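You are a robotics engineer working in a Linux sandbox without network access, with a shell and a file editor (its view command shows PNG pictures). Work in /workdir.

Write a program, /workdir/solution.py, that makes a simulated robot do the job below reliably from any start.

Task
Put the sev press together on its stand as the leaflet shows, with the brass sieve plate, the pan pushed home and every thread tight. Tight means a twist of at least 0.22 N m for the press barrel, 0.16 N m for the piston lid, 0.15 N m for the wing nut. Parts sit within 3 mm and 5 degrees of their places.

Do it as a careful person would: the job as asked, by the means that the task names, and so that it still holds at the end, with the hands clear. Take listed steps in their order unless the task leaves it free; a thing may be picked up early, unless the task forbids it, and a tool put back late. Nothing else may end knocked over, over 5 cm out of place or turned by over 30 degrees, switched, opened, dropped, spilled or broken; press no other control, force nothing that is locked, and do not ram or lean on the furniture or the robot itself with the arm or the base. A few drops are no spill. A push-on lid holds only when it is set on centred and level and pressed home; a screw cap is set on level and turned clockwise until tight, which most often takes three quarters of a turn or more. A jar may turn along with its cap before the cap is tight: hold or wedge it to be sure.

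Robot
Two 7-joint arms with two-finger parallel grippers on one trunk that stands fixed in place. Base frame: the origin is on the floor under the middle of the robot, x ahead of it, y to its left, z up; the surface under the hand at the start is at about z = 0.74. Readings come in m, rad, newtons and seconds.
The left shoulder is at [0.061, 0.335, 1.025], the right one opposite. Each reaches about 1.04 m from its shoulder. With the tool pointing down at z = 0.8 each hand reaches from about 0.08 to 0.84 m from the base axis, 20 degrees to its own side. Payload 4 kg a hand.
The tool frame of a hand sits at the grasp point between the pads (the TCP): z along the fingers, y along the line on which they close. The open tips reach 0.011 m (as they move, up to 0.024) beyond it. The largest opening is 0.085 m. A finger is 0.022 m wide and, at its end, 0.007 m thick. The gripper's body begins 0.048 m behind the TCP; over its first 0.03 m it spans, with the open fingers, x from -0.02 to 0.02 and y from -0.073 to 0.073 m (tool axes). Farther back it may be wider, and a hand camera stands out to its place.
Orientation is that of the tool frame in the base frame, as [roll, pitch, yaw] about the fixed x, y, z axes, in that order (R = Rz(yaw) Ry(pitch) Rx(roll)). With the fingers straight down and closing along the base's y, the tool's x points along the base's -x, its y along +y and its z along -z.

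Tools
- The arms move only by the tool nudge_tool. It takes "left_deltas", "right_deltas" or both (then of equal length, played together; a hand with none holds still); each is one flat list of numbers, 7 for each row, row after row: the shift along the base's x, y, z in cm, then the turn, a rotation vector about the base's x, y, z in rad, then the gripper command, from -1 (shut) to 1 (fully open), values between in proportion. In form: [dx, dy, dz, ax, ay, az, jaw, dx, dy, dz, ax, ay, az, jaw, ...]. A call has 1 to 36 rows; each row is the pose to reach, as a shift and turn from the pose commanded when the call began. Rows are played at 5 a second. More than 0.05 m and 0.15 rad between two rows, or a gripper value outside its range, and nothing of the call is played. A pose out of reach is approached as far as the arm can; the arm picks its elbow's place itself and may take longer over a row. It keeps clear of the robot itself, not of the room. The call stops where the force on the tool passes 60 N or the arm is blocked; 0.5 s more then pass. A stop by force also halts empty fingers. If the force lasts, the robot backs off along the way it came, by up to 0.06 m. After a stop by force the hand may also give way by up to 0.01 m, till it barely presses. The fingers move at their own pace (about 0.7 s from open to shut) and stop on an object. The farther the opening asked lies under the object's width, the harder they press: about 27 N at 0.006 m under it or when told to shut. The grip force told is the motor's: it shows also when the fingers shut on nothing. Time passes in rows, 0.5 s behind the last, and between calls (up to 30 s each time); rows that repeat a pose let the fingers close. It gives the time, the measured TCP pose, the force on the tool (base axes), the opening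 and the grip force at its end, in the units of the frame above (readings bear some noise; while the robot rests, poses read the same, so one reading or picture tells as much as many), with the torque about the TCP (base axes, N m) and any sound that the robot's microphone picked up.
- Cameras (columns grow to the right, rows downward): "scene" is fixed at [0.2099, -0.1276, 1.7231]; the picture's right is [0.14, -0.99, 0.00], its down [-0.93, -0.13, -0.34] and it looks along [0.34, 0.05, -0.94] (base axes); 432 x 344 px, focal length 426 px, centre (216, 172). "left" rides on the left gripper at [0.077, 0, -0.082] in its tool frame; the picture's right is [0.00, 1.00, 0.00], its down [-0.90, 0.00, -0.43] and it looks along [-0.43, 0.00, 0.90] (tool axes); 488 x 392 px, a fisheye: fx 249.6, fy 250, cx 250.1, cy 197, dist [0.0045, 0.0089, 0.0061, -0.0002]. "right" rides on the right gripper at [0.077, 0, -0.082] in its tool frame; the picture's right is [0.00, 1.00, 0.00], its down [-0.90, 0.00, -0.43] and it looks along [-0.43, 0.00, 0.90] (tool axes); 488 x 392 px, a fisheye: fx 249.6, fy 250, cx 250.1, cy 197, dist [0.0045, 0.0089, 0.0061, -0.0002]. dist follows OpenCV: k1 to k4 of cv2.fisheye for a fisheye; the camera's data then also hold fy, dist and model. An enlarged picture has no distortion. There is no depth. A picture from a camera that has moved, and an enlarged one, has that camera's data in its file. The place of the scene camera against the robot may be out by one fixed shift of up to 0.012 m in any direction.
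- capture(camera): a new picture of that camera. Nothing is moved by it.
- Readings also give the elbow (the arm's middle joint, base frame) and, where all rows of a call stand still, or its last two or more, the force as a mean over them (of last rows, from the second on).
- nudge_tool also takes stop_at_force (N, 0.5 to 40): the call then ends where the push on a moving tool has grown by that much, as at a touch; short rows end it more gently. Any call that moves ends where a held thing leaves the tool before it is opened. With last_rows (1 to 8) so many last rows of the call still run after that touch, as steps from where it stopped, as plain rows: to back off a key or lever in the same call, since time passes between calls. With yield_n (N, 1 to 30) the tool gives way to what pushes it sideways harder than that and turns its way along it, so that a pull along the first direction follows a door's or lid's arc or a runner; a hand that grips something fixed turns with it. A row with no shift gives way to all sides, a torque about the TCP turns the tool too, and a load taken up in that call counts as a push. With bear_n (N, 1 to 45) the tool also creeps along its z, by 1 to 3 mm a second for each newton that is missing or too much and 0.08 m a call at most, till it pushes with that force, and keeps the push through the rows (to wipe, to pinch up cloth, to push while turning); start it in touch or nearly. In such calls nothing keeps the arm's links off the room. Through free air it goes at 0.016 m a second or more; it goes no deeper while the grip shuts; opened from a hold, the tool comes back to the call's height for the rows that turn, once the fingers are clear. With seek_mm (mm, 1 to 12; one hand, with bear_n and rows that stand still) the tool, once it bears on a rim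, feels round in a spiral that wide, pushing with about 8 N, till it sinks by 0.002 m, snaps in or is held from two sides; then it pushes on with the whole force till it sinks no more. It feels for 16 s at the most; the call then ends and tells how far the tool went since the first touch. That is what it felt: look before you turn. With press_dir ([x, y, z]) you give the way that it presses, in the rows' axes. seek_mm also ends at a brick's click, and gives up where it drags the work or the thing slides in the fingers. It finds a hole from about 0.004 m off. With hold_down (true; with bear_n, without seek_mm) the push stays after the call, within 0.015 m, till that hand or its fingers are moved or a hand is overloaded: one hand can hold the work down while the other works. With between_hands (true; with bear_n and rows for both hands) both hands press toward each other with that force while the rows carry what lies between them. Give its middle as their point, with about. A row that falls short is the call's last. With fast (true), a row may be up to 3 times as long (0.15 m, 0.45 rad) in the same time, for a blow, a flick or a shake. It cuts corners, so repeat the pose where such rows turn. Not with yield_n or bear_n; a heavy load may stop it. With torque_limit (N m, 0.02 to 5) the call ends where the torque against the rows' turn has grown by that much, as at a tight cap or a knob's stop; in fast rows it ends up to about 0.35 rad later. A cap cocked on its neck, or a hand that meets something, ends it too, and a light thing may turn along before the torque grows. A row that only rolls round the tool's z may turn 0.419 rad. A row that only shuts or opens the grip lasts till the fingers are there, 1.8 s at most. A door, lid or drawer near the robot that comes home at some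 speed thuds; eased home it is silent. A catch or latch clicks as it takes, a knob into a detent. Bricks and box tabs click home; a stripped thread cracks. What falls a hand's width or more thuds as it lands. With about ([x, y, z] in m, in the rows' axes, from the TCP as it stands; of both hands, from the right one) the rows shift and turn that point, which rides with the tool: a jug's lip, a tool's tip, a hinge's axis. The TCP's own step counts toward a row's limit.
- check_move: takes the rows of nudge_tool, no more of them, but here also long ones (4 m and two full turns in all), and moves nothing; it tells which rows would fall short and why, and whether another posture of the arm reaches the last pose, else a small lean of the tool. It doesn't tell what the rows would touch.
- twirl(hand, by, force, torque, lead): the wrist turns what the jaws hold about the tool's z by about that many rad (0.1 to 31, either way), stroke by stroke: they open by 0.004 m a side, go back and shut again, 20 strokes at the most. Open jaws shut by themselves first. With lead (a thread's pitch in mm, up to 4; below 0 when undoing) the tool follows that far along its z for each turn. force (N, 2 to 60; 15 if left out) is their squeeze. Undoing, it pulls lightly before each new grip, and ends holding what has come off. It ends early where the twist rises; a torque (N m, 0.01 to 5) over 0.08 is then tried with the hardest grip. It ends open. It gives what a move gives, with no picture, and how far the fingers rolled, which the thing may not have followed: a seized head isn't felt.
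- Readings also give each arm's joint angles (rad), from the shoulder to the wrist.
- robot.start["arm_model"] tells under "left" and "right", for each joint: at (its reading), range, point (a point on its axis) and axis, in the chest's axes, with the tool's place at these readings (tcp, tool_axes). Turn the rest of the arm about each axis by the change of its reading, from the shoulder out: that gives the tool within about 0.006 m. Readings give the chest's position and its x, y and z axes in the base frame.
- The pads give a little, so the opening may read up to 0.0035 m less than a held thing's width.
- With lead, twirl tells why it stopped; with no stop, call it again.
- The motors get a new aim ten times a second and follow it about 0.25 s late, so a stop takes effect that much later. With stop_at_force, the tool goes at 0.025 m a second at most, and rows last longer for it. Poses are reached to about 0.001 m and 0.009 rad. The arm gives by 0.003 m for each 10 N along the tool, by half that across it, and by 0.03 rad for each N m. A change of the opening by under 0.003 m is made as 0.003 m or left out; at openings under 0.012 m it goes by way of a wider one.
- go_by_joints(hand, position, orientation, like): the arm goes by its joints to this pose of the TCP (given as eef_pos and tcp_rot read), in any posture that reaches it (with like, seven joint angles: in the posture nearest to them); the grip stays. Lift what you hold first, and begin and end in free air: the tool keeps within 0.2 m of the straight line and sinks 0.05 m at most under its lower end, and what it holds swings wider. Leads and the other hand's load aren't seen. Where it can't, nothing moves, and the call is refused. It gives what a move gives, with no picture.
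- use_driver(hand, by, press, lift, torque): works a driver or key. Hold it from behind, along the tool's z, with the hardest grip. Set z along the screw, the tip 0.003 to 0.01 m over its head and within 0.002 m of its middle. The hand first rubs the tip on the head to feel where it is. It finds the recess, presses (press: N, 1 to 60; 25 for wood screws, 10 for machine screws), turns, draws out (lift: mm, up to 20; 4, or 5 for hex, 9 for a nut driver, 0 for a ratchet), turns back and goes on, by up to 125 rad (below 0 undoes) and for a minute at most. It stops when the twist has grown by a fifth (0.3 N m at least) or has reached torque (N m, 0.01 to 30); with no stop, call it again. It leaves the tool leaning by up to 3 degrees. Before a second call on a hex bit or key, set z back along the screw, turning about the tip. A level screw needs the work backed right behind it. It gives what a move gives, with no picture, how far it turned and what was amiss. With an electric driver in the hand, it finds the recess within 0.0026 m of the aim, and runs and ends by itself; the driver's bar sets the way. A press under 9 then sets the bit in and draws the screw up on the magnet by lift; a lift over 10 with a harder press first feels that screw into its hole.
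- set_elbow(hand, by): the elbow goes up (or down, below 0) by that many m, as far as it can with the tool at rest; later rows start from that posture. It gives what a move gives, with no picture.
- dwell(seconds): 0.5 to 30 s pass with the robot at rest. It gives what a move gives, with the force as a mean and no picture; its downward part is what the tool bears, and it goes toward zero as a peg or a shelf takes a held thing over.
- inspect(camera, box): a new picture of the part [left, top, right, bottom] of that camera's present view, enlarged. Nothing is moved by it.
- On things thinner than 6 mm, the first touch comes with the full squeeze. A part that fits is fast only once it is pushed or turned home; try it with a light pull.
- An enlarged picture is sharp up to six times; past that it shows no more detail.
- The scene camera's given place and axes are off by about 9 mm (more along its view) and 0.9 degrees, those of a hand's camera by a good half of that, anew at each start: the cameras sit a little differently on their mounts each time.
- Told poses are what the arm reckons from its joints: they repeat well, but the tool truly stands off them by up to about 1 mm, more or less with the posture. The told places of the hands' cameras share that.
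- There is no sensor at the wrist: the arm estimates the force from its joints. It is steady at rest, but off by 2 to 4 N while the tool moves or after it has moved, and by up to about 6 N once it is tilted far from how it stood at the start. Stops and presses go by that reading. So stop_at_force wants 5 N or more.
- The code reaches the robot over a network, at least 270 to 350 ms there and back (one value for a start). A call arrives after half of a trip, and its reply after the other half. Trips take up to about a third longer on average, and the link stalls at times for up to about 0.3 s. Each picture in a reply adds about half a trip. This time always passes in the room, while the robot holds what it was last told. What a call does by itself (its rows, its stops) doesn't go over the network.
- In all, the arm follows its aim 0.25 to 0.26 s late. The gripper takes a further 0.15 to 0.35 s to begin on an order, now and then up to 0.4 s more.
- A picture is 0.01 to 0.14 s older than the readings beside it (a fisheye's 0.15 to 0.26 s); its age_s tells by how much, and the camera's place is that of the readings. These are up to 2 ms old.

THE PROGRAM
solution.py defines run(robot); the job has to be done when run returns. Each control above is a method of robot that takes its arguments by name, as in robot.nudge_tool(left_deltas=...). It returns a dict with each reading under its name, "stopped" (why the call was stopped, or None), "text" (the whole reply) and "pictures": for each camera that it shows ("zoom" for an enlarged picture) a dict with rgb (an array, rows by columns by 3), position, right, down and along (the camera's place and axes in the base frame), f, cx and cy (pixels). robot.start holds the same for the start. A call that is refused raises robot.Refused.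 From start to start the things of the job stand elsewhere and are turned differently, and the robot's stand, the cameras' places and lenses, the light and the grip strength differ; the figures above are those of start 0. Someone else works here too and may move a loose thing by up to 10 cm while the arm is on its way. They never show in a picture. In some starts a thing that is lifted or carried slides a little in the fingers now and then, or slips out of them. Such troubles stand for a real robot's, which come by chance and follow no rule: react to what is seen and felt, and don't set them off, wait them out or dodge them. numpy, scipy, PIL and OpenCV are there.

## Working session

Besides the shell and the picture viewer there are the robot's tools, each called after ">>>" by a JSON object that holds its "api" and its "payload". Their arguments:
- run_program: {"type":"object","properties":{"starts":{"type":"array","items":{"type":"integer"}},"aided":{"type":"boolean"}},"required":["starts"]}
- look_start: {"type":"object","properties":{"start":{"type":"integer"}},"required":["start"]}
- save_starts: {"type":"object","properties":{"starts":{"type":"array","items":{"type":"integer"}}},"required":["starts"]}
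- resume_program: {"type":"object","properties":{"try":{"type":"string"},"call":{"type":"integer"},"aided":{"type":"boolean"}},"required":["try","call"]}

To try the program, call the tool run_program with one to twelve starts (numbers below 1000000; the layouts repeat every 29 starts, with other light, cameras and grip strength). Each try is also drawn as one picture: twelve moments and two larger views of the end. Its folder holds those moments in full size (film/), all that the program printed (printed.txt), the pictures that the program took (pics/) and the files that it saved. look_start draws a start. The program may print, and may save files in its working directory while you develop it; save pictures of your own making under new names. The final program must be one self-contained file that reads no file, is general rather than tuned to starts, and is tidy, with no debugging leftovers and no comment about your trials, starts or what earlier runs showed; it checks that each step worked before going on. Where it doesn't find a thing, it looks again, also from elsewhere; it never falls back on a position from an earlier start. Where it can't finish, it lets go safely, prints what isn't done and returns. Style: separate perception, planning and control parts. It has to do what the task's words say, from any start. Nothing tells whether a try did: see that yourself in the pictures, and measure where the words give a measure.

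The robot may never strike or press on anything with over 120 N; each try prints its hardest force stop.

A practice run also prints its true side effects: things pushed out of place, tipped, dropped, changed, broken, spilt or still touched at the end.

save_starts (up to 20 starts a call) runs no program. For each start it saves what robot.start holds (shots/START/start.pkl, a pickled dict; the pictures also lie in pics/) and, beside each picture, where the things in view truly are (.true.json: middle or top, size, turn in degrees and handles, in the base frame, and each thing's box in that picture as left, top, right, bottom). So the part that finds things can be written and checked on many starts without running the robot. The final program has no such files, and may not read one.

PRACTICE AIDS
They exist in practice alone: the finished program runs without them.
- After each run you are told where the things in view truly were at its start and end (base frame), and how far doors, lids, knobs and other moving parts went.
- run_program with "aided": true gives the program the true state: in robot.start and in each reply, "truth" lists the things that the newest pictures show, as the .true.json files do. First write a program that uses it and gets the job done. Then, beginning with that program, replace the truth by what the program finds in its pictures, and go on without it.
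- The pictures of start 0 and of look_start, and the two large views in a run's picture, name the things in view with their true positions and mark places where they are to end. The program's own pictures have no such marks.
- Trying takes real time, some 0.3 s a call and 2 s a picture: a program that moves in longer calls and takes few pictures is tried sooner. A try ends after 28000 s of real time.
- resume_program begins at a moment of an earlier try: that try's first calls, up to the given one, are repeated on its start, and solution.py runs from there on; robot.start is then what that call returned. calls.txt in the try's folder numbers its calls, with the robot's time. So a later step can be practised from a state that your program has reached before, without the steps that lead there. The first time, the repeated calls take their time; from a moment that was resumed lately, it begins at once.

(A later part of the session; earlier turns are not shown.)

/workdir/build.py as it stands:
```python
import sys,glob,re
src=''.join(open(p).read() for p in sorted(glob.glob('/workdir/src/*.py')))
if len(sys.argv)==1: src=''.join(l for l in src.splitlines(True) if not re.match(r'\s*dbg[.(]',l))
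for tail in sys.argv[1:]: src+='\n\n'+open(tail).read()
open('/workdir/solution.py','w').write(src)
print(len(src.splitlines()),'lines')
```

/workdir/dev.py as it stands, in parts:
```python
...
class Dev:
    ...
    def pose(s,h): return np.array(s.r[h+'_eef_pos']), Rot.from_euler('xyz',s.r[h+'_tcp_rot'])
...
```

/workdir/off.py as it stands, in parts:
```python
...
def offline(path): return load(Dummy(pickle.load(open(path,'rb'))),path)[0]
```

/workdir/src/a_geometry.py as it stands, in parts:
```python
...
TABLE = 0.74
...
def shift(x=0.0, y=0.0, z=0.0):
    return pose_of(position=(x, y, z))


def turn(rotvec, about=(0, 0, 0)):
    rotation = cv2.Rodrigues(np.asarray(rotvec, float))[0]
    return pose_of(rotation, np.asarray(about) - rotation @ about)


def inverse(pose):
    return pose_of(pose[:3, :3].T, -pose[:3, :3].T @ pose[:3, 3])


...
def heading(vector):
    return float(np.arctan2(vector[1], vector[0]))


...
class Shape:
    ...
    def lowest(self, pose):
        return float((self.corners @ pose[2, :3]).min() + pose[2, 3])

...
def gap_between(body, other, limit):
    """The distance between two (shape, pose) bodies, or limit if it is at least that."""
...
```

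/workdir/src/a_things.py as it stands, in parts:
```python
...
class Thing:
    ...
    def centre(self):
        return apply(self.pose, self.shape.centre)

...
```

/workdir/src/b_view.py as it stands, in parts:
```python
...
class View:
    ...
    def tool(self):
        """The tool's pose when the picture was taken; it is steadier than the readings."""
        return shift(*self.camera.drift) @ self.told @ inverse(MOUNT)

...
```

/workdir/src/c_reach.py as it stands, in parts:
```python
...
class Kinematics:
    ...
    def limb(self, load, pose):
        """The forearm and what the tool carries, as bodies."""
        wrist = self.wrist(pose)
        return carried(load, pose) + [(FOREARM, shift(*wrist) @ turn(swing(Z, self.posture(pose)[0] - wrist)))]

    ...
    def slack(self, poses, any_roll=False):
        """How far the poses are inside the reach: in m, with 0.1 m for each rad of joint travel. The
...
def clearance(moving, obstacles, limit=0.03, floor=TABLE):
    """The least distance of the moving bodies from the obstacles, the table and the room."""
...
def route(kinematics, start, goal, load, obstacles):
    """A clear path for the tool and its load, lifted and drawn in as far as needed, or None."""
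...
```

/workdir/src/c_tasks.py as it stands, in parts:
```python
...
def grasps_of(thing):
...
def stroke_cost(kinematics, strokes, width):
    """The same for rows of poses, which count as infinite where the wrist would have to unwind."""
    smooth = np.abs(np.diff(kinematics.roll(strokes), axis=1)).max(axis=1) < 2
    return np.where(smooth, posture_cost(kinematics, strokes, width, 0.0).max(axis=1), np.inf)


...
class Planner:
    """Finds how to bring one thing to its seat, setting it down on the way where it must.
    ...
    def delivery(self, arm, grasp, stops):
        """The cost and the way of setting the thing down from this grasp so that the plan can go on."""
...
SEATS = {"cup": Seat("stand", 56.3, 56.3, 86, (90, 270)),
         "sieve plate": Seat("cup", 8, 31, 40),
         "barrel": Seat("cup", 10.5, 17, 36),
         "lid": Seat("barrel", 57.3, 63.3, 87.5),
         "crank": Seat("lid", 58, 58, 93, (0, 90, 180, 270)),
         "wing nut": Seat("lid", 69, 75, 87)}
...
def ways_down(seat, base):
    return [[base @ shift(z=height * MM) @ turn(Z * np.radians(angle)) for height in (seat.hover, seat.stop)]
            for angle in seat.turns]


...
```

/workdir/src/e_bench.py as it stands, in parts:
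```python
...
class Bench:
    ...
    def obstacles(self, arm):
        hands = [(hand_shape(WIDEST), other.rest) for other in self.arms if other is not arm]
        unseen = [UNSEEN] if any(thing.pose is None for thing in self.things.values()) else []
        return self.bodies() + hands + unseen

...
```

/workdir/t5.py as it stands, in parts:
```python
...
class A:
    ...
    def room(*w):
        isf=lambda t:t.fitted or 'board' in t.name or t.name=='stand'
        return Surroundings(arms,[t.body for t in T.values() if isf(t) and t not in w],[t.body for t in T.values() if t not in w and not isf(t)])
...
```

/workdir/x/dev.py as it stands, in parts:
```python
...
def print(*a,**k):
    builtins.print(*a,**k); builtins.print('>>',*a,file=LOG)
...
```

```bash
cd /workdir && grep -v "^>> [56]\.[0-9][0-9][0-9]" runs/038_start0/log.txt | cut -c1-170 | head -150; grep "^>> [56]\.[0-9][0-9][0-9]" runs/038_start0/log.txt | cut -c4-130 | sed 's/nut \[0.6[0-9]*, -0.03[0-9]*,//' | tail -48 | head -38
```

```text
407 examine crank 0.43 at[639 -19 940] tilt5 yaw23 err[0 0 1] T5,22 d[ 0.7  2.6 -2.1] 6.9deg
>> True True
411 examine wing nut 0.59 at[ 605 -315  757] tilt90 yaw-98 err[0 0 0] T90,-98 d[-0.2  0.2 -0.5] 0.6deg
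411 plan wing nut 2 right c2.7 lean 2>2 w35 o57
417 hover wing nut 1.33 at[ 606 -315  758] tilt90 yaw-98 err[1 0 1] T90,-98 d[ 0.5 -0.5 -0.1] 0.1deg
421 floor [0.2 0.1 1.8]
422 grip 35.3mm 35.4mm [0.3 1.6 2. ]
426 in hand wing nut 1.21 at[399  79 772] tilt91 yaw-36 err[ 0 -1  0] T91,-35 d[-0.1  0.  -0.6] 1.9deg
427 set down [ 0.3  0.6 -0.5]
433 examine wing nut 0.48 at[401  81 747] tilt88 yaw-37 err[0 0 0] T90,-37 d[0.5 0.3 0.4] 2.9deg
433 plan wing nut 1 left c2.8 lean 3>64 w35 o57
442 hover wing nut 1.28 at[400  81 748] tilt88 yaw143 err[-1  0  1] T90,-37 d[-0.8 -0.2 -0.1] 0.2deg
446 floor [ 0.4 -0.3  2.1]
447 grip 35.3mm 35.4mm [-1.6  0.8  4.1]
>> Trouble: there is no clear way for the left arm.
448 == trouble cpu 14 rss 252 clock 1392.3
453 in hand wing nut 1.30 at[399 -80 772] tilt89 yaw-127 err[0 0 0] T90,54 d[-0.6  0.6 -0.4] 1.0deg
454 set down [-0.3 -0.1 -0.6]
460 examine wing nut 0.48 at[400 -80 747] tilt90 yaw-126 err[0 0 0] T90,54 d[-0.1 -0.3  0.1] 2.4deg
460 plan wing nut 1 left c2.3 lean 2>64 w35 o57
466 hover wing nut 1.32 at[400 -80 748] tilt90 yaw-126 err[0 0 1] T90,54 d[-0.   0.2 -0.1] 0.0deg
470 floor [-0.4 -0.7  1.2]
471 grip 35.3mm 35.4mm [-1.7  2.   2.9]
>> Trouble: the left arm was stopped: stopped in row 5 (left hand): the held thing left the tool; the commanded pose is now the measured one.
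472 == trouble cpu 18 rss 269 clock 1444.4
477 examine wing nut 0.59 at[407 -84 747] tilt120 yaw45 err[0 0 0] T120,44 d[ 7.3 -3.4 -6.1] 35.7deg
477 plan wing nut
481 examine wing nut 0.62 at[407 -84 747] tilt120 yaw45 err[0 0 0] T120,44 d[ 0.6 -0.2  0. ] 0.7deg
>> Putting the wing nut aside.
487 hover wing nut 1.39 at[407 -84 747] tilt120 yaw45 err[0 0 0] T120,44 d[-0.   0.1  0. ] 0.2deg
489 grip 35.3mm 35.2mm [0.  1.  0.9]
492 set down [ 0.4 -0.3  0. ]
498 examine wing nut 0.46 at[401 -81 748] tilt119 yaw44 err[0 0 1] T120,44 d[ 0.6 -0.9  0.5] 1.6deg
502 examine wing nut 0.47 at[401 -81 747] tilt120 yaw44 err[0 0 0] T120,44 d[ 0.2  0.5 -0.2] 1.3deg
502 plan wing nut
506 examine wing nut 0.48 at[401 -81 747] tilt120 yaw44 err[0 0 0] T120,44 d[-0.1 -0.  -0.3] 0.5deg
>> Putting the wing nut aside.
512 hover wing nut 1.41 at[401 -81 747] tilt120 yaw44 err[0 0 0] T120,44 d[-0.2 -0.3  0. ] 0.0deg
514 grip 35.3mm 35.1mm [-0.4  0.6  3.1]
517 set down [-0.2  0.1 -0.3]
523 examine wing nut 0.47 at[400 -80 748] tilt120 yaw44 err[0 0 1] T120,44 d[ 0.3 -0.1  0.9] 0.7deg
527 examine wing nut 0.47 at[400 -80 747] tilt121 yaw44 err[0 0 0] T120,44 d[0.1 0.3 0.2] 0.5deg
527 plan wing nut
531 examine wing nut 0.47 at[400 -80 748] tilt120 yaw44 err[0 0 1] T120,44 d[-0.3 -0.5  0.4] 0.2deg
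>> Putting the wing nut aside.
537 hover wing nut 1.43 at[400 -80 747] tilt120 yaw44 err[0 0 0] T120,44 d[-0.1  0.1  0. ] 0.0deg
539 grip 35.3mm 35.1mm [ 0.8 -0.2  2.7]
542 set down [ 0.5 -0.6 -0.1]
548 examine wing nut 0.46 at[401 -81 748] tilt119 yaw44 err[0 0 1] T120,44 d[ 0.2 -0.5  0.8] 1.0deg
552 examine wing nut 0.47 at[401 -81 747] tilt118 yaw45 err[0 0 0] T120,44 d[ 0.6 -0.1 -0.1] 1.9deg
552 plan wing nut
556 examine wing nut 0.46 at[401 -81 747] tilt119 yaw44 err[0 0 0] T120,44 d[-0.3  0.   0. ] 1.7deg
>> Putting the wing nut aside.
562 hover wing nut 1.40 at[401 -81 747] tilt119 yaw44 err[0 0 0] T120,44 d[-0.   0.1 -0. ] 0.0deg
564 grip 35.3mm 35.2mm [0.8 1.  1.1]
567 set down [0.3 0.4 0. ]
573 examine wing nut 0.46 at[400 -80 747] tilt118 yaw44 err[0 0 0] T120,44 d[-0.4 -0.1 -0.2] 0.5deg
577 examine wing nut 0.46 at[400 -80 747] tilt120 yaw45 err[0 0 0] T120,44 d[0.4 0.2 0.1] 1.5deg
577 plan wing nut
581 examine wing nut 0.46 at[400 -80 748] tilt121 yaw45 err[0 0 1] T120,44 d[-0.1 -0.2  0.3] 1.1deg
>> Putting the wing nut aside.
587 hover wing nut 1.41 at[400 -80 747] tilt121 yaw45 err[0 0 0] T120,44 d[-0.   0.1  0. ] 0.1deg
589 grip 35.3mm 35.2mm [-0.1  2.1  2.5]
592 set down [0.4 0.  0.3]
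598 examine wing nut 0.47 at[401 -80 747] tilt120 yaw45 err[1 0 0] T120,45 d[ 0.2  0.1 -0.2] 0.5deg
602 examine wing nut 0.47 at[401 -80 748] tilt120 yaw45 err[1 0 1] T120,45 d[ 0.1 -0.1  0.4] 0.6deg
602 plan wing nut
606 examine wing nut 0.49 at[400 -80 747] tilt120 yaw45 err[0 0 0] T120,45 d[-0.2  0.1 -0.2] 0.7deg
>> Putting the wing nut aside.
612 hover wing nut 1.42 at[401 -80 747] tilt120 yaw45 err[1 0 0] T120,45 d[ 0.1 -0.1  0. ] 0.0deg
614 grip 35.3mm 35.2mm [-0.2 -1.1  2.2]
617 set down [ 0.4 -0.3  0. ]
623 examine wing nut 0.47 at[400 -81 748] tilt120 yaw44 err[ 0 -1  1] T120,44 d[ 0.1 -0.4  0.7] 0.8deg
627 examine wing nut 0.47 at[400 -80 747] tilt120 yaw44 err[0 0 0] T120,44 d[-0.2  0.3 -0.2] 0.2deg
627 plan wing nut
631 examine wing nut 0.47 at[400 -80 747] tilt119 yaw44 err[0 0 0] T120,44 d[-0.1  0.  -0.2] 1.4deg
>> Putting the wing nut aside.
637 hover wing nut 1.42 at[401 -81 747] tilt119 yaw44 err[ 1 -1  0] T120,44 d[ 0.4 -0.4 -0.1] 0.0deg
639 grip 35.3mm 35.1mm [0.3 0.9 1.3]
642 set down [ 0.  -0.4  0. ]
648 examine wing nut 0.47 at[400 -80 747] tilt120 yaw44 err[0 0 0] T120,44 d[-0.3  0.8 -0.1] 1.0deg
652 examine wing nut 0.46 at[399 -80 748] tilt120 yaw44 err[-1  0  1] T120,44 d[-0.2 -0.5  0.8] 1.1deg
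>> Trouble: the wing nut could not be taken.
652 == trouble cpu 121 rss 324 clock 1839.0
657 examine wing nut 0.48 at[400 -80 747] tilt120 yaw44 err[0 0 0] T120,44 d[ 0.3  0.3 -0.1] 0.8deg
657 plan wing nut
661 examine wing nut 0.47 at[400 -80 747] tilt119 yaw44 err[0 0 0] T120,44 d[ 0.  -0.   0.2] 1.2deg
>> Putting the wing nut aside.
667 hover wing nut 1.43 at[400 -80 747] tilt119 yaw44 err[0 0 0] T120,44 d[ 0.1  0.1 -0. ] 0.1deg
669 grip 35.3mm 35.1mm [0.  0.9 3.8]
672 set down [ 0.1  0.1 -0. ]
678 examine wing nut 0.48 at[400 -80 747] tilt120 yaw43 err[0 0 0] T120,43 d[-0.1 -0.2 -0. ] 1.3deg
682 examine wing nut 0.47 at[400 -80 747] tilt121 yaw43 err[0 0 0] T120,43 d[0.3 0.1 0.2] 0.5deg
682 plan wing nut
686 examine wing nut 0.47 at[400 -80 747] tilt119 yaw43 err[0 0 0] T120,43 d[-0.2 -0.1  0.2] 1.2deg
>> Putting the wing nut aside.
692 hover wing nut 1.40 at[400 -80 747] tilt119 yaw43 err[0 0 0] T120,43 d[0.1 0.1 0. ] 0.0deg
694 grip 35.3mm 35.6mm [ 0.4 -0.7  0.7]
697 set down [-0.6  0.6 15.7] stopped in row 11 (left hand): the force on the tool changed by as much as was asked; the 
698 MOVED wing nut [-43.  18. -16.] yaw 43.00 87.00 tilt 120 90
701 examine wing nut 0.16 at[376 -80 776] tilt9 yaw10 err[ 19 -19  29] T90,87 d[-23.7  -0.8  13.3] 123.6deg
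>> Looking for the wing nut.
715 examine wing nut 30.0mm at[605 -23 765] tilt0 yaw90 err[248  38  18] T90,87
717 examine wing nut 0.12 at[590 -29 772] tilt66 yaw27 err[233  32  25] T90,87
721 examine wing nut 0.46 at[357 -61 747] tilt91 yaw-93 err[0 0 0] T90,87
723 examine wing nut 0.13 at[650 -73 748] tilt90 yaw-131 err[293 -12   1] T90,87
730 examine wing nut 0.41 at[357 -61 747] tilt90 yaw-93 err[0 0 0] T90,87 d[-0.  -0.2 -0.8] 2.1deg
730 plan wing nut 1 left c2.3 lean 1>64 w35 o57
741 hover wing nut 1.29 at[357 -60 748] tilt90 yaw87 err[0 1 1] T90,87 d[-0.   0.8 -0.1] 0.1deg
745 floor [-0.1  0.1  1.3]
746 grip 35.3mm 35.4mm [-1.2  1.8  2.8]
752 in hand wing nut 1.36 at[ 399 -160  777] tilt25 yaw135 err[-1  0  0] T26,135 d[-0.2 -0.3 -0.4] 0.5deg
753 set down [ 0.4 -0.1 -0.2]
754 MOVED wing nut [ 3. 11. -2.] yaw 135.00 136.00 tilt 26 0
760 examine wing nut 0.46 at[ 404 -149  751] tilt0 yaw136 err[0 0 1] T0,136 d[0.8 7.3 0.3] 2.5deg
760 plan wing nut 0 right c0.5 lean 15>15 w36 o58
766 hover wing nut 1.34 at[ 403 -149  750] tilt0 yaw-44 err[-1  0  0] T0,136 d[-0.4 -0.5  0. ] 0.1deg
768 grip 35.6mm 35.6mm [0.1 0.6 2.7]
770 == above cpu 165 rss 324 clock 2117.7
771 in hand wing nut 1.23 at[610 -32 961] tilt0 yaw-149 err[ 0  1 -1] T0,31 d[-0.3  0.7 -0.8] 0.3deg
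771 base lid 1.10 at[610 -32 904] tilt0 yaw-164 err[0 0 0] T0,-157 d[0.2 0.9 0. ] 0.0deg
>> hover [-0.3023 -1.0491 86.0921]
>> down [-0.4034 -1.744  74.4918]
>>  pos [611.9 -34.9 966.6] F [1.2 2.3 0.5] T [-0.05  0.18 -0.07] open 0.0356 | stopped in row 22 (right hand): the force on the tool changed by as much as was asked; the
775 in hand wing nut 1.34 at[609 -31 948] tilt0 yaw-149 err[-1  1 -2] T0,31 d[-0.2  0.3 -0.2] 0.1deg
>> down [-0.3311 -2.0634 74.2846]
775 == down cpu 165 rss 324 clock 2126.1
781 examine wing nut 0.47 at[610 -32 950] tilt0 yaw-148 err[0 0 0] T0,31 d[ 0.5 -1.2  1.3] 0.6deg
>> [-0.4366 -0.7311 75.6348] 0.011046599592914158
781 == on cpu 166 rss 324 clock 2136.7
>> 0.53 True 0.0356 tw -0.17 [ 1.1  1.5 -0.6] nut [0.61, -0.033, 0.949] -160 t0 crank t5 y22 lid y-158 t0 tool [609.8 -32.7 968.2] False
>> 1.03 True 0.0356 tw -0.18 [0.8 1.4 2.1] nut [0.61, -0.033, 0.949] 20 t0 crank t5 y22 lid y-158 t0 tool [609.6 -32.8 968.5] False
>> 1.53 True 0.0356 tw -0.19 [0.7 0.  0.6] nut [0.61, -0.033, 0.948] -160 t0 crank t5 y22 lid y-158 t0 tool [610.  -32.9 967.6] False
>> 2.03 True 0.0356 tw -0.02 [ 1.2 -1.5  2.7] nut [0.61, -0.033, 0.948] 20 t0 crank t5 y22 lid y-158 t0 tool [609.7 -32.8 967.2] False
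>> 2.53 True 0.0356 tw -0.12 [1.  1.2 3.9] nut [0.61, -0.033, 0.947] -161 t0 crank t5 y22 lid y-158 t0 tool [609.9 -32.6 966.7] False
>> 3.03 True 0.0356 tw -0.15 [0.3 2.7 1. ] nut [0.61, -0.033, 0.947] 19 t0 crank t5 y22 lid y-158 t0 tool [609.8 -32.4 965.8] False
>> 3.53 True 0.0356 tw -0.16 [0.3 0.1 2.3] nut [0.61, -0.032, 0.946] -160 t0 crank t5 y23 lid y-157 t0 tool [609.3 -32.1 965.9] False
>> 4.03 True 0.0356 tw -0.15 [0.3 1.4 5.5] nut [0.61, -0.033, 0.946] 19 t0 crank t5 y23 lid y-157 t0 tool [610.5 -33.9 966.1] False
>> 4.53 True 0.0356 tw -0.21 [0.2 1.  0.3] nut [0.61, -0.033, 0.945] -162 t0 crank t5 y23 lid y-157 t0 tool [610.  -32.6 963.8] False
>> 5.03 True 0.0356 tw -0.08 [1.3 0.6 6.3] nut [0.61, -0.033, 0.945] 18 t0 crank t4 y22 lid y-157 t0 tool [610.3 -33.8 964.9] False
>> 5.53 True 0.0356 tw -0.19 [ 0.6 -0.3  2.8] nut [0.61, -0.033, 0.944] -162 t0 crank t2 y22 lid y-157 t0 tool [610.1 -33.4 964.1] False
>> 5.60 True 0.0356 tw -0.14 [0.5 3.2 2.6] nut [0.61, -0.033, 0.944] 174 t0 crank t2 y21 lid y-157 t0 tool [609.8 -32.6 964. ] False
856 == snug cpu 166 rss 324 clock 2342.2
>> nut [0.61, -0.033, 0.944] 19 t0 crank t0 y23 lid y-155 t0 tool [609.2 -33.3 962.3]
930 examine wing nut 0.51 at[610 -34 943] tilt0 yaw-161 err[ 0 -1 -1] T0,19 d[ 0.2 -1.9 -6.5] 12.6deg
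934 examine crank 0.44 at[638 -21 941] tilt0 yaw23 err[0 0 0] T0,23 d[-1.3 -2.   1.2] 5.5deg
>> (array([-0.0001,  0.0012,  0.0001]), 0.0005996515565649949) (array([0.0003, 0.0006, 0.0002]), 0.0008737713804909012)
5.909 roll 0.942 lag -0.002 tw -0.21 open 0.0356 F [ 0.3  1.1 -6.5]  0.945] 63 t0 crank t0 y21 lid y-157 t0 t
5.915 roll 0.985 lag -0.002 tw -0.33 open 0.0356 F [ 0.2  0.2 -5.4]  0.944] 60 t0 crank t0 y21 lid y-157 t0 
5.922 roll 1.021 lag -0.000 tw -0.17 open 0.0356 F [ 0.5  1.3 -5.9]  0.944] 58 t0 crank t0 y21 lid y-157 t0 t
5.928 roll 1.054 lag 0.007 tw -0.25 open 0.0356 F [-0.2  0.9 -6.2]  0.944] 56 t0 crank t0 y21 lid y-157 t0 to
5.934 roll 1.104 lag -0.002 tw -0.13 open 0.0356 F [-0.2  0.8 -4.9]  0.944] 54 t0 crank t0 y21 lid y-157 t0 t
5.941 roll 1.144 lag -0.002 tw -0.17 open 0.0356 F [-0.4  0.7 -6. ]  0.944] 51 t0 crank t0 y21 lid y-157 t0 t
5.947 roll 1.185 lag -0.001 tw -0.09 open 0.0356 F [ 0.3  0.7 -6.7]  0.944] 49 t0 crank t0 y21 lid y-157 t0 
5.953 roll 1.221 lag -0.001 tw -0.11 open 0.0356 F [-0.1  1.3 -7.3]  0.945] 47 t0 crank t0 y21 lid y-157 t0 t
5.960 roll 1.258 lag 0.004 tw -0.10 open 0.0356 F [-0.2  0.8 -6.4]  0.944] 45 t0 crank t0 y21 lid y-157 t0 to
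5.966 roll 1.309 lag -0.003 tw -0.14 open 0.0356 F [ 0.9  1.1 -6.8]  0.945] 42 t0 crank t0 y21 lid y-157 t0 
5.973 roll 1.337 lag 0.002 tw -0.06 open 0.0356 F [ 1.3  1.  -5.7]  0.944] 40 t0 crank t0 y21 lid y-157 t0 to
5.979 roll 1.388 lag -0.003 tw -0.14 open 0.0356 F [ 0.3  0.5 -5.8]  0.944] 38 t1 crank t1 y21 lid y-157 t1 t
5.985 roll 1.420 lag 0.004 tw -0.15 open 0.0356 F [ 0.   0.2 -5. ]  0.944] 36 t0 crank t0 y21 lid y-157 t0 to
5.992 roll 1.459 lag 0.002 tw -0.09 open 0.0356 F [-0.3  0.7 -4.4]  0.944] 33 t1 crank t1 y21 lid y-157 t1 t
5.998 roll 1.502 lag -0.002 tw -0.12 open 0.0356 F [-0.6  0.7 -3.1]  0.944] 31 t0 crank t0 y21 lid y-157 t0 t
6.004 roll 1.545 lag -0.001 tw -0.05 open 0.0356 F [-0.2 -0.7 -1.6]  0.944] 29 t1 crank t1 y21 lid y-157 t1 t
6.011 roll 1.581 lag 0.003 tw 0.01 open 0.0356 F [-0.1 -0.8 -3.8]  0.944] 27 t0 crank t0 y21 lid y-157 t0 to
6.017 roll 1.620 lag 0.003 tw -0.04 open 0.0356 F [ 0.4 -0.3 -4.7]  0.944] 24 t0 crank t0 y21 lid y-157 t0 to
6.024 roll 1.666 lag -0.001 tw 0.02 open 0.0356 F [ 0.7 -0.2 -4. ]  0.944] 22 t1 crank t1 y21 lid y-157 t1 to
6.030 roll 1.694 lag 0.003 tw -0.04 open 0.0356 F [ 0.6  0.2 -5. ]  0.944] 20 t0 crank t0 y21 lid y-158 t0 to
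6.036 roll 1.743 lag 0.001 tw 0.04 open 0.0356 F [ 1.1 -0.9 -4.3]  0.944] 20 t0 crank t0 y21 lid y-158 t0 too
6.043 roll 1.789 lag -0.004 tw 0.08 open 0.0356 F [ 1.4  0.  -4.6]  0.944] 18 t0 crank t0 y21 lid y-158 t0 to
6.049 roll 1.815 lag 0.003 tw 0.04 open 0.0356 F [-0.2  0.4 -6.5]  0.944] 17 t0 crank t0 y21 lid y-158 t0 too
6.055 roll 1.871 lag -0.005 tw -0.03 open 0.036 F [ 1.   0.3 -7.3]  0.944] 17 t0 crank t0 y21 lid y-158 t0 to
6.062 roll 1.900 lag 0.004 tw -0.04 open 0.036 F [ 0.4  0.4 -4.7]  0.944] 16 t0 crank t0 y21 lid y-158 t0 too
6.068 roll 1.941 lag -0.002 tw -0.06 open 0.036 F [ 0.2  0.5 -4.2]  0.944] 16 t0 crank t0 y21 lid y-158 t0 to
6.074 roll 1.985 lag -0.002 tw -0.04 open 0.0356 F [ 0.5  0.  -2.3]  0.944] 15 t0 crank t0 y21 lid y-158 t0 t
6.081 roll 2.018 lag 0.005 tw -0.03 open 0.0356 F [ 0.9  2.  -1.5]  0.944] 15 t0 crank t0 y21 lid y-158 t0 t
6.087 roll 2.069 lag -0.007 tw -0.19 open 0.0356 F [0.5 1.9 1.6]  0.944] 15 t0 crank t0 y21 lid y-158 t0 tool
6.094 roll 2.104 lag -0.002 tw -0.17 open 0.0353 F [-0.6  0.6  3.6]  0.944] 15 t0 crank t0 y21 lid y-158 t0 t
6.100 roll 2.139 lag 0.005 tw -0.06 open 0.0349 F [-0.3 -0.3  4.6]  0.944] 15 t0 crank t0 y21 lid y-158 t0 to
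6.106 roll 2.188 lag -0.008 tw -0.15 open 0.0346 F [ 0.4 -1.2  5.1]  0.944] 15 t0 crank t0 y21 lid y-158 t0 t
6.113 roll 2.218 lag 0.004 tw -0.09 open 0.0338 F [ 0.9 -1.2  4.3]  0.944] 15 t0 crank t0 y21 lid y-158 t0 to
6.119 roll 2.264 lag -0.001 tw -0.24 open 0.0335 F [1.  0.3 3.9]  0.944] 15 t0 crank t0 y21 lid y-157 t0 tool
6.125 roll 2.304 lag 0.002 tw -0.11 open 0.0331 F [1.  0.  2.4]  0.944] 15 t0 crank t0 y21 lid y-157 t0 tool
6.132 roll 2.343 lag -0.003 tw -0.23 open 0.0324 F [-0.2  1.3  3.2]  0.944] 15 t0 crank t0 y21 lid y-157 t0 
6.138 roll 2.389 lag -0.005 tw -0.22 open 0.0313 F [0.2 1.3 0.7]  0.944] 17 t0 crank t0 y22 lid y-157 t0 too
6.144 roll 2.419 lag 0.004 tw -0.24 open 0.0389 F [-0.3  0.8  0.1]  0.944] 19 t0 crank t0 y23 lid y-155 t0 to
```

```bash
cd /workdir && cat off.py; cat t5.py; cat > t10.py <<'E'
import sys; sys.argv=['x']
from off import *
job=offline('runs/038_start0/448.pkl')
arm=job.active; nut=job.things['wing nut']
print(arm.side,arm.held.name,arm.pose.round(3))
pl=Planner(nut,job.room(nut),ways_down(SEATS['wing nut'],job.things['lid'].pose))
g=min(grasps_of(nut),key=lambda g:np.abs(g.tool-arm.grasp.tool).sum())
c,way=pl.delivery(arm,g,1); print(c,way[0].round(3))
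goal=way[0]@inverse(arm.in_hand); print(goal.round(3))
k=arm.kinematics
print([clearance(k.limb(arm.load,p),job.obstacles(arm)) for p in (arm.pose,goal)], k.slack([arm.pose,goal]))
print(route(k,arm.pose,goal,arm.load,job.obstacles(arm)) is not None)
E
python build.py x/dev.py; python t10.py
```

```text
from lib import *
exec(open('/workdir/x/dev.py').read())
class Dummy:
    Refused=KeyError
    def __init__(s,st): s.start=st['start']; s.r=dict(st['arms'][0]['reply']); s.r.update({k:v for k,v in st['arms'][1]['reply'].items() if k.startswith('right')})
    def dwell(s,**k): return s.r
def offline(path): return load(Dummy(pickle.load(open(path,'rb'))),path)[0]
from lib import *
class A:
    def __init__(s,st,side):
        s.side=side; s.kinematics=Kinematics(st['arm_model'][side],st['chest position']); s.rest=shift(.42,.38*s.kinematics.outward,1.06)@turn(Z*np.pi)@DOWN
T0=press_things()
for s in map(int,sys.argv[1:]):
    d,cams,sp=calibrated(s); T={t.name:t for t in T0}; res=pickle.load(open(f'data/found{s}.pkl','rb'))
    st=pickle.load(open(f'shots/{s}/start.pkl','rb')); arms=[A(st,k) for k in('left','right')]
    for k,t in T.items():
        t.pose=res.get(k); t.fitted=False
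    T['stand'].pose=sp
    vs=[mk(x,cams) for x in d['views'] if x['tag']=='press barrel']
    if knurl_balance(T['barrel'].pose,vs)<0: T['barrel'].pose=T['barrel'].pose@turn(X*np.pi,T['barrel'].shape.centre)
    for k in('large board','small board'):
        tr=d['truth'][NAMES[k]]; T[k].pose=shift(*tr['centre'][:2],TABLE)@turn(Z*np.radians(tr['yaw']+90))
    for k in PINCHES: T[k].pose=settled(T[k].shape,T[k].pose,[T[b].body for b in('large board','small board')])
    def room(*w):
        isf=lambda t:t.fitted or 'board' in t.name or t.name=='stand'
        return Surroundings(arms,[t.body for t in T.values() if isf(t) and t not in w],[t.body for t in T.values() if t not in w and not isf(t)])
    stand=T['stand']; others=[t.body for t in T.values() if t is not stand]
    step=stand_shift(stand,arms,others); line=f'{s} shift {(step*1e3).round()}'
    if step.any():
        k,p=drags(stand.pose,step); b=room(stand).best_stroke(k,.036,p); line+=f' drag {b is not None}'; stand.pose=shift(*step)@stand.pose
    line+=f" slack {max(a.kinematics.slack(shift(*stand.pose[:3,3]+HIGHEST_WORK*Z)@DOWN,True) for a in arms)*1e3:.0f}"
    line+=f" push {room(T['pan']).best_stroke(pushes(stand.pose@PAN_HOME),0) is not None}"
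    for n in ['pan','cup','sieve plate','barrel','lid','crank','wing nut']:
        th=T[n]
        ways=pan_ways(th.shape,stand.pose,[t.body for t in T.values() if t not in(th,stand)]) if n=='pan' else ways_down(SEATS[n],T[SEATS[n].base].pose)
        line+=f' | {n.split()[-1]}:'
        for it in range(4):
            t0=time.time(); pl=Planner(th,room(th),ways); m,stops=pl.next_move()
            if m is None:
                line+=f' NONE seat{int(bool(pl.seat_in_reach()))}'; m=pl.move(th.pose,ASIDE); stops=-1
                if m is None or not pl.seat_in_reach(): line+=' STUCK'; break
            lean=lambda p:np.degrees(np.arccos(-(p@m.grasp.tool)[2,2]))
            line+=f' [{stops}{m.arm.side[0]} c{m.cost:.1f} {lean(m.source):.0f}>{lean(m.way[0]):.0f} w{m.grasp.width*1e3:.0f}'+(f' {time.time()-t0:.0f}s' if time.time()-t0>3 else '')+']'
            if not stops: break
            th.pose=rested(th.shape,m.way[-1])
            if stops<0:
                r=min(th.rests,key=lambda r:abs(r[0][2,2]-th.pose[2,2])+abs(r[0][2,1]-th.pose[2,1])*(th.folds==1))[0]; th.pose=shift(*th.centre[:2],TABLE)@r
        th.pose=stand.pose@PAN_HOME if n=='pan' else T[SEATS[n].base].pose@shift(z=SEATS[n].final*MM)@turn(Z*np.radians(SEATS[n].turns[0])); th.fitted=True
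    print(line,flush=True)
2264 lines
left wing nut [[-0.613 -0.79  -0.023  0.398]
 [-0.789  0.613 -0.033  0.077]
 [ 0.04  -0.002 -0.999  0.794]
 [ 0.     0.     0.     1.   ]]
1.1821857862377967 [[-0.957 -0.193 -0.217  0.402]
 [ 0.265 -0.888 -0.377 -0.156]
 [-0.12  -0.418  0.9    0.768]
 [ 0.     0.     0.     1.   ]]
[[-0.216 -0.847 -0.486  0.407]
 [-0.378  0.532 -0.758 -0.15 ]
 [ 0.9    0.02  -0.435  0.789]
 [ 0.     0.     0.     1.   ]]
[np.float64(0.029451572204932885), -0.0012595426278041721] [0.0189 0.0172]
False
```

```bash
cd /workdir && cat >> t10.py <<'E'
names=[t.name for t in job.things.values() if t is not nut]+['hand']
for p in (goal,way[0]@g.tool,way[1]@g.tool):
  for i,b in enumerate(k.limb(arm.load,p)):
    print(i,[(n,round(gap_between(b,o,0.03)*1e3,1)) for n,o in zip(names,job.obstacles(arm)) if gap_between(b,o,0.03)<0.03], round(clearance([b],[])*1e3,1))
print(inverse(arm.in_hand).round(4),g.tool.round(4))
E
python t10.py | tail -18
```

```text
[np.float64(0.029451572204932885), -0.0012595426278041721] [0.0189 0.0172]
False
0 [('stand', 22.1), ('small board', 29.2), ('pan', 24.2), ('barrel', 26.5), ('lid', 21.6)] 25.9
1 [] 25.0
2 [('barrel', 2.7), ('crank', 22.9), ('lid', -1.3)] 30.0
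0 [('stand', 23.8), ('pan', 29.2)] 26.4
1 [] 24.9
2 [('barrel', 9.1), ('lid', 5.7)] 30.0
0 [('stand', 10.0), ('pan', 20.1)] 1.4
1 [] -0.1
2 [('cup', 28.2), ('barrel', 10.3), ('lid', 10.1)] 30.0
[[-0.0016  0.9486  0.3163 -0.0054]
 [ 0.0005 -0.3163  0.9487 -0.0153]
 [ 1.      0.0017  0.      0.0155]
 [ 0.      0.      0.      1.    ]] [[-0.      0.9613  0.2756 -0.0047]
 [ 0.     -0.2756  0.9613 -0.0163]
 [ 1.      0.     -0.      0.015 ]
 [ 0.      0.      0.      1.    ]]
```

```bash
cd /workdir && cat > t11.py <<'E'
import sys; sys.argv=['x']
from off import *
job=offline('runs/038_start0/448.pkl')
nut=job.things['wing nut']
gs=[g for g in grasps_of(nut) if g.grounded and abs(g.tool[2,1])<.01 and abs(g.tool[0,1])>.999 and abs(g.tool[2,2])<.01]
print(len(gs))
for arm in job.arms:
  print(arm.side)
  for x in (0.32,0.36,.4,.44,.48,.52,.56,.6):
    line=f'{x:.2f}'
    for y in np.arange(-.48,.45,.08):
        best=(np.inf,0,0)
        for g in gs:
          for tilt in (.45,-.45):
            rest=turn(X*tilt)@shift(*-nut.shape.centre)
            poses=np.array([shift(x,y,TABLE)@turn(Z*k*np.pi/12)@shift(z=-nut.shape.lowest(rest))@rest for k in range(24)])
            tools=np.stack([shift(z=.025)@poses@g.tool,poses@g.tool,poses@g.tool@shift(z=-.02)],1)
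            c=stroke_cost(arm.kinematics,tools,g.width); k=c.argmin()
            if c[k]<best[0]: best=(c[k],np.degrees(heading(tools[k,1,:3,2])),tools[k,1,2,0])
        line+=f' {best[0]:4.2f}/{best[1]:4.0f}'
    print(line)
E
python t11.py; python - <<'E'
import sys; sys.argv=['x']; sys.path.insert(0,'/workdir')
from off import *
job=offline('/workdir/runs/038_start0/448.pkl')
for t in job.things.values(): print(t.name,t.centre.round(3))
E
```

```text
4
left
0.32 0.28/-105 0.28/-120 0.28/-135 0.28/-150 0.40/-150 0.52/-165  inf/   0  inf/   0  inf/   0  inf/   0  inf/   0  inf/   0
0.36 0.28/-105 0.28/-120 0.28/-135 0.29/-135 0.32/-150 0.50/-150 0.62/-165  inf/   0  inf/   0  inf/   0  inf/   0  inf/   0
0.40 0.27/-105 0.27/-120 0.28/-120 0.28/-135 0.34/-135 0.42/-150 0.56/-150  inf/   0  inf/   0  inf/   0  inf/   0  inf/   0
0.44 0.41/ -90 0.28/-105 0.28/-120 0.29/-120 0.29/-135 0.39/-135 0.48/  60 0.59/-150  inf/   0  inf/   0  inf/   0  inf/   0
0.48 0.38/ -90 0.28/-105 0.28/-105 0.28/-120 0.29/-120 0.33/-135 0.40/  60 0.51/  75 0.60/-135  inf/   0  inf/   0  inf/   0
0.52 0.38/ -90 0.28/ -90 0.28/-105 0.29/-105 0.28/-120 0.29/  45 0.40/-120 0.48/-120 0.53/-120 0.56/-120 0.60/ 105 0.56/-105
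0.56 0.56/ -30 0.28/ -90 0.28/-105 0.28/-105 0.29/-105 0.28/-120 0.29/-120 0.34/-120 0.44/-120 0.47/  90 0.48/ 105 0.50/ -90
0.60  inf/   0 0.41/ -90 0.28/ -90 0.27/-105 0.28/-105 0.28/-105 0.29/  45 0.29/  60 0.33/  75 0.37/-105 0.43/  90 0.40/ -90
right
0.32  inf/   0  inf/   0  inf/   0  inf/   0  inf/   0  inf/   0  inf/   0 0.52/ 165 0.41/ 150 0.28/ 150 0.28/ 135 0.28/ 120
0.36  inf/   0  inf/   0  inf/   0  inf/   0  inf/   0  inf/   0 0.62/ 165 0.50/ 150 0.32/ 150 0.29/ 135 0.28/ 135 0.28/ 120
0.40  inf/   0  inf/   0  inf/   0  inf/   0  inf/   0  inf/   0 0.56/ 150 0.42/ 150 0.34/ 135 0.28/ 135 0.28/ 120 0.27/ 120
0.44  inf/   0  inf/   0  inf/   0  inf/   0  inf/   0 0.59/ 150 0.48/ -60 0.39/ 135 0.29/ 135 0.29/ 120 0.28/ 120 0.28/ 105
0.48 0.62/-135  inf/   0  inf/   0  inf/   0 0.60/ 135 0.51/ -75 0.40/ -60 0.33/ 135 0.29/ 120 0.28/ 120 0.28/ 105 0.28/ 105
0.52 0.52/  90 0.56/ 105 0.60/-105 0.56/ 120 0.53/ 120 0.48/ 120 0.40/ 120 0.29/ -45 0.28/ 120 0.29/ 105 0.28/ 105 0.28/  90
0.56 0.48/-120 0.50/  90 0.48/-105 0.47/ -90 0.44/ 120 0.34/ 120 0.29/ 120 0.28/ 120 0.29/ 105 0.28/ 105 0.28/ 105 0.28/  90
0.60 0.36/  75 0.40/  90 0.43/ -90 0.37/ 105 0.33/ -75 0.29/ -60 0.29/ -45 0.28/ 105 0.28/ 105 0.27/ 105 0.28/  90 0.41/  90
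stand [ 0.583 -0.035  0.777]
large board [0.618 0.183 0.745]
small board [ 0.601 -0.274  0.748]
leaflet [ 0.851 -0.039  0.873]
pan [ 0.6   -0.033  0.769]
cup [ 0.609 -0.033  0.809]
sieve plate [ 0.609 -0.033  0.806]
slot plate [0.678 0.118 0.76 ]
barrel [ 0.61  -0.032  0.844]
crank [ 0.639 -0.019  0.94 ]
lid [ 0.61  -0.033  0.904]
wing nut [0.401 0.081 0.748]
```

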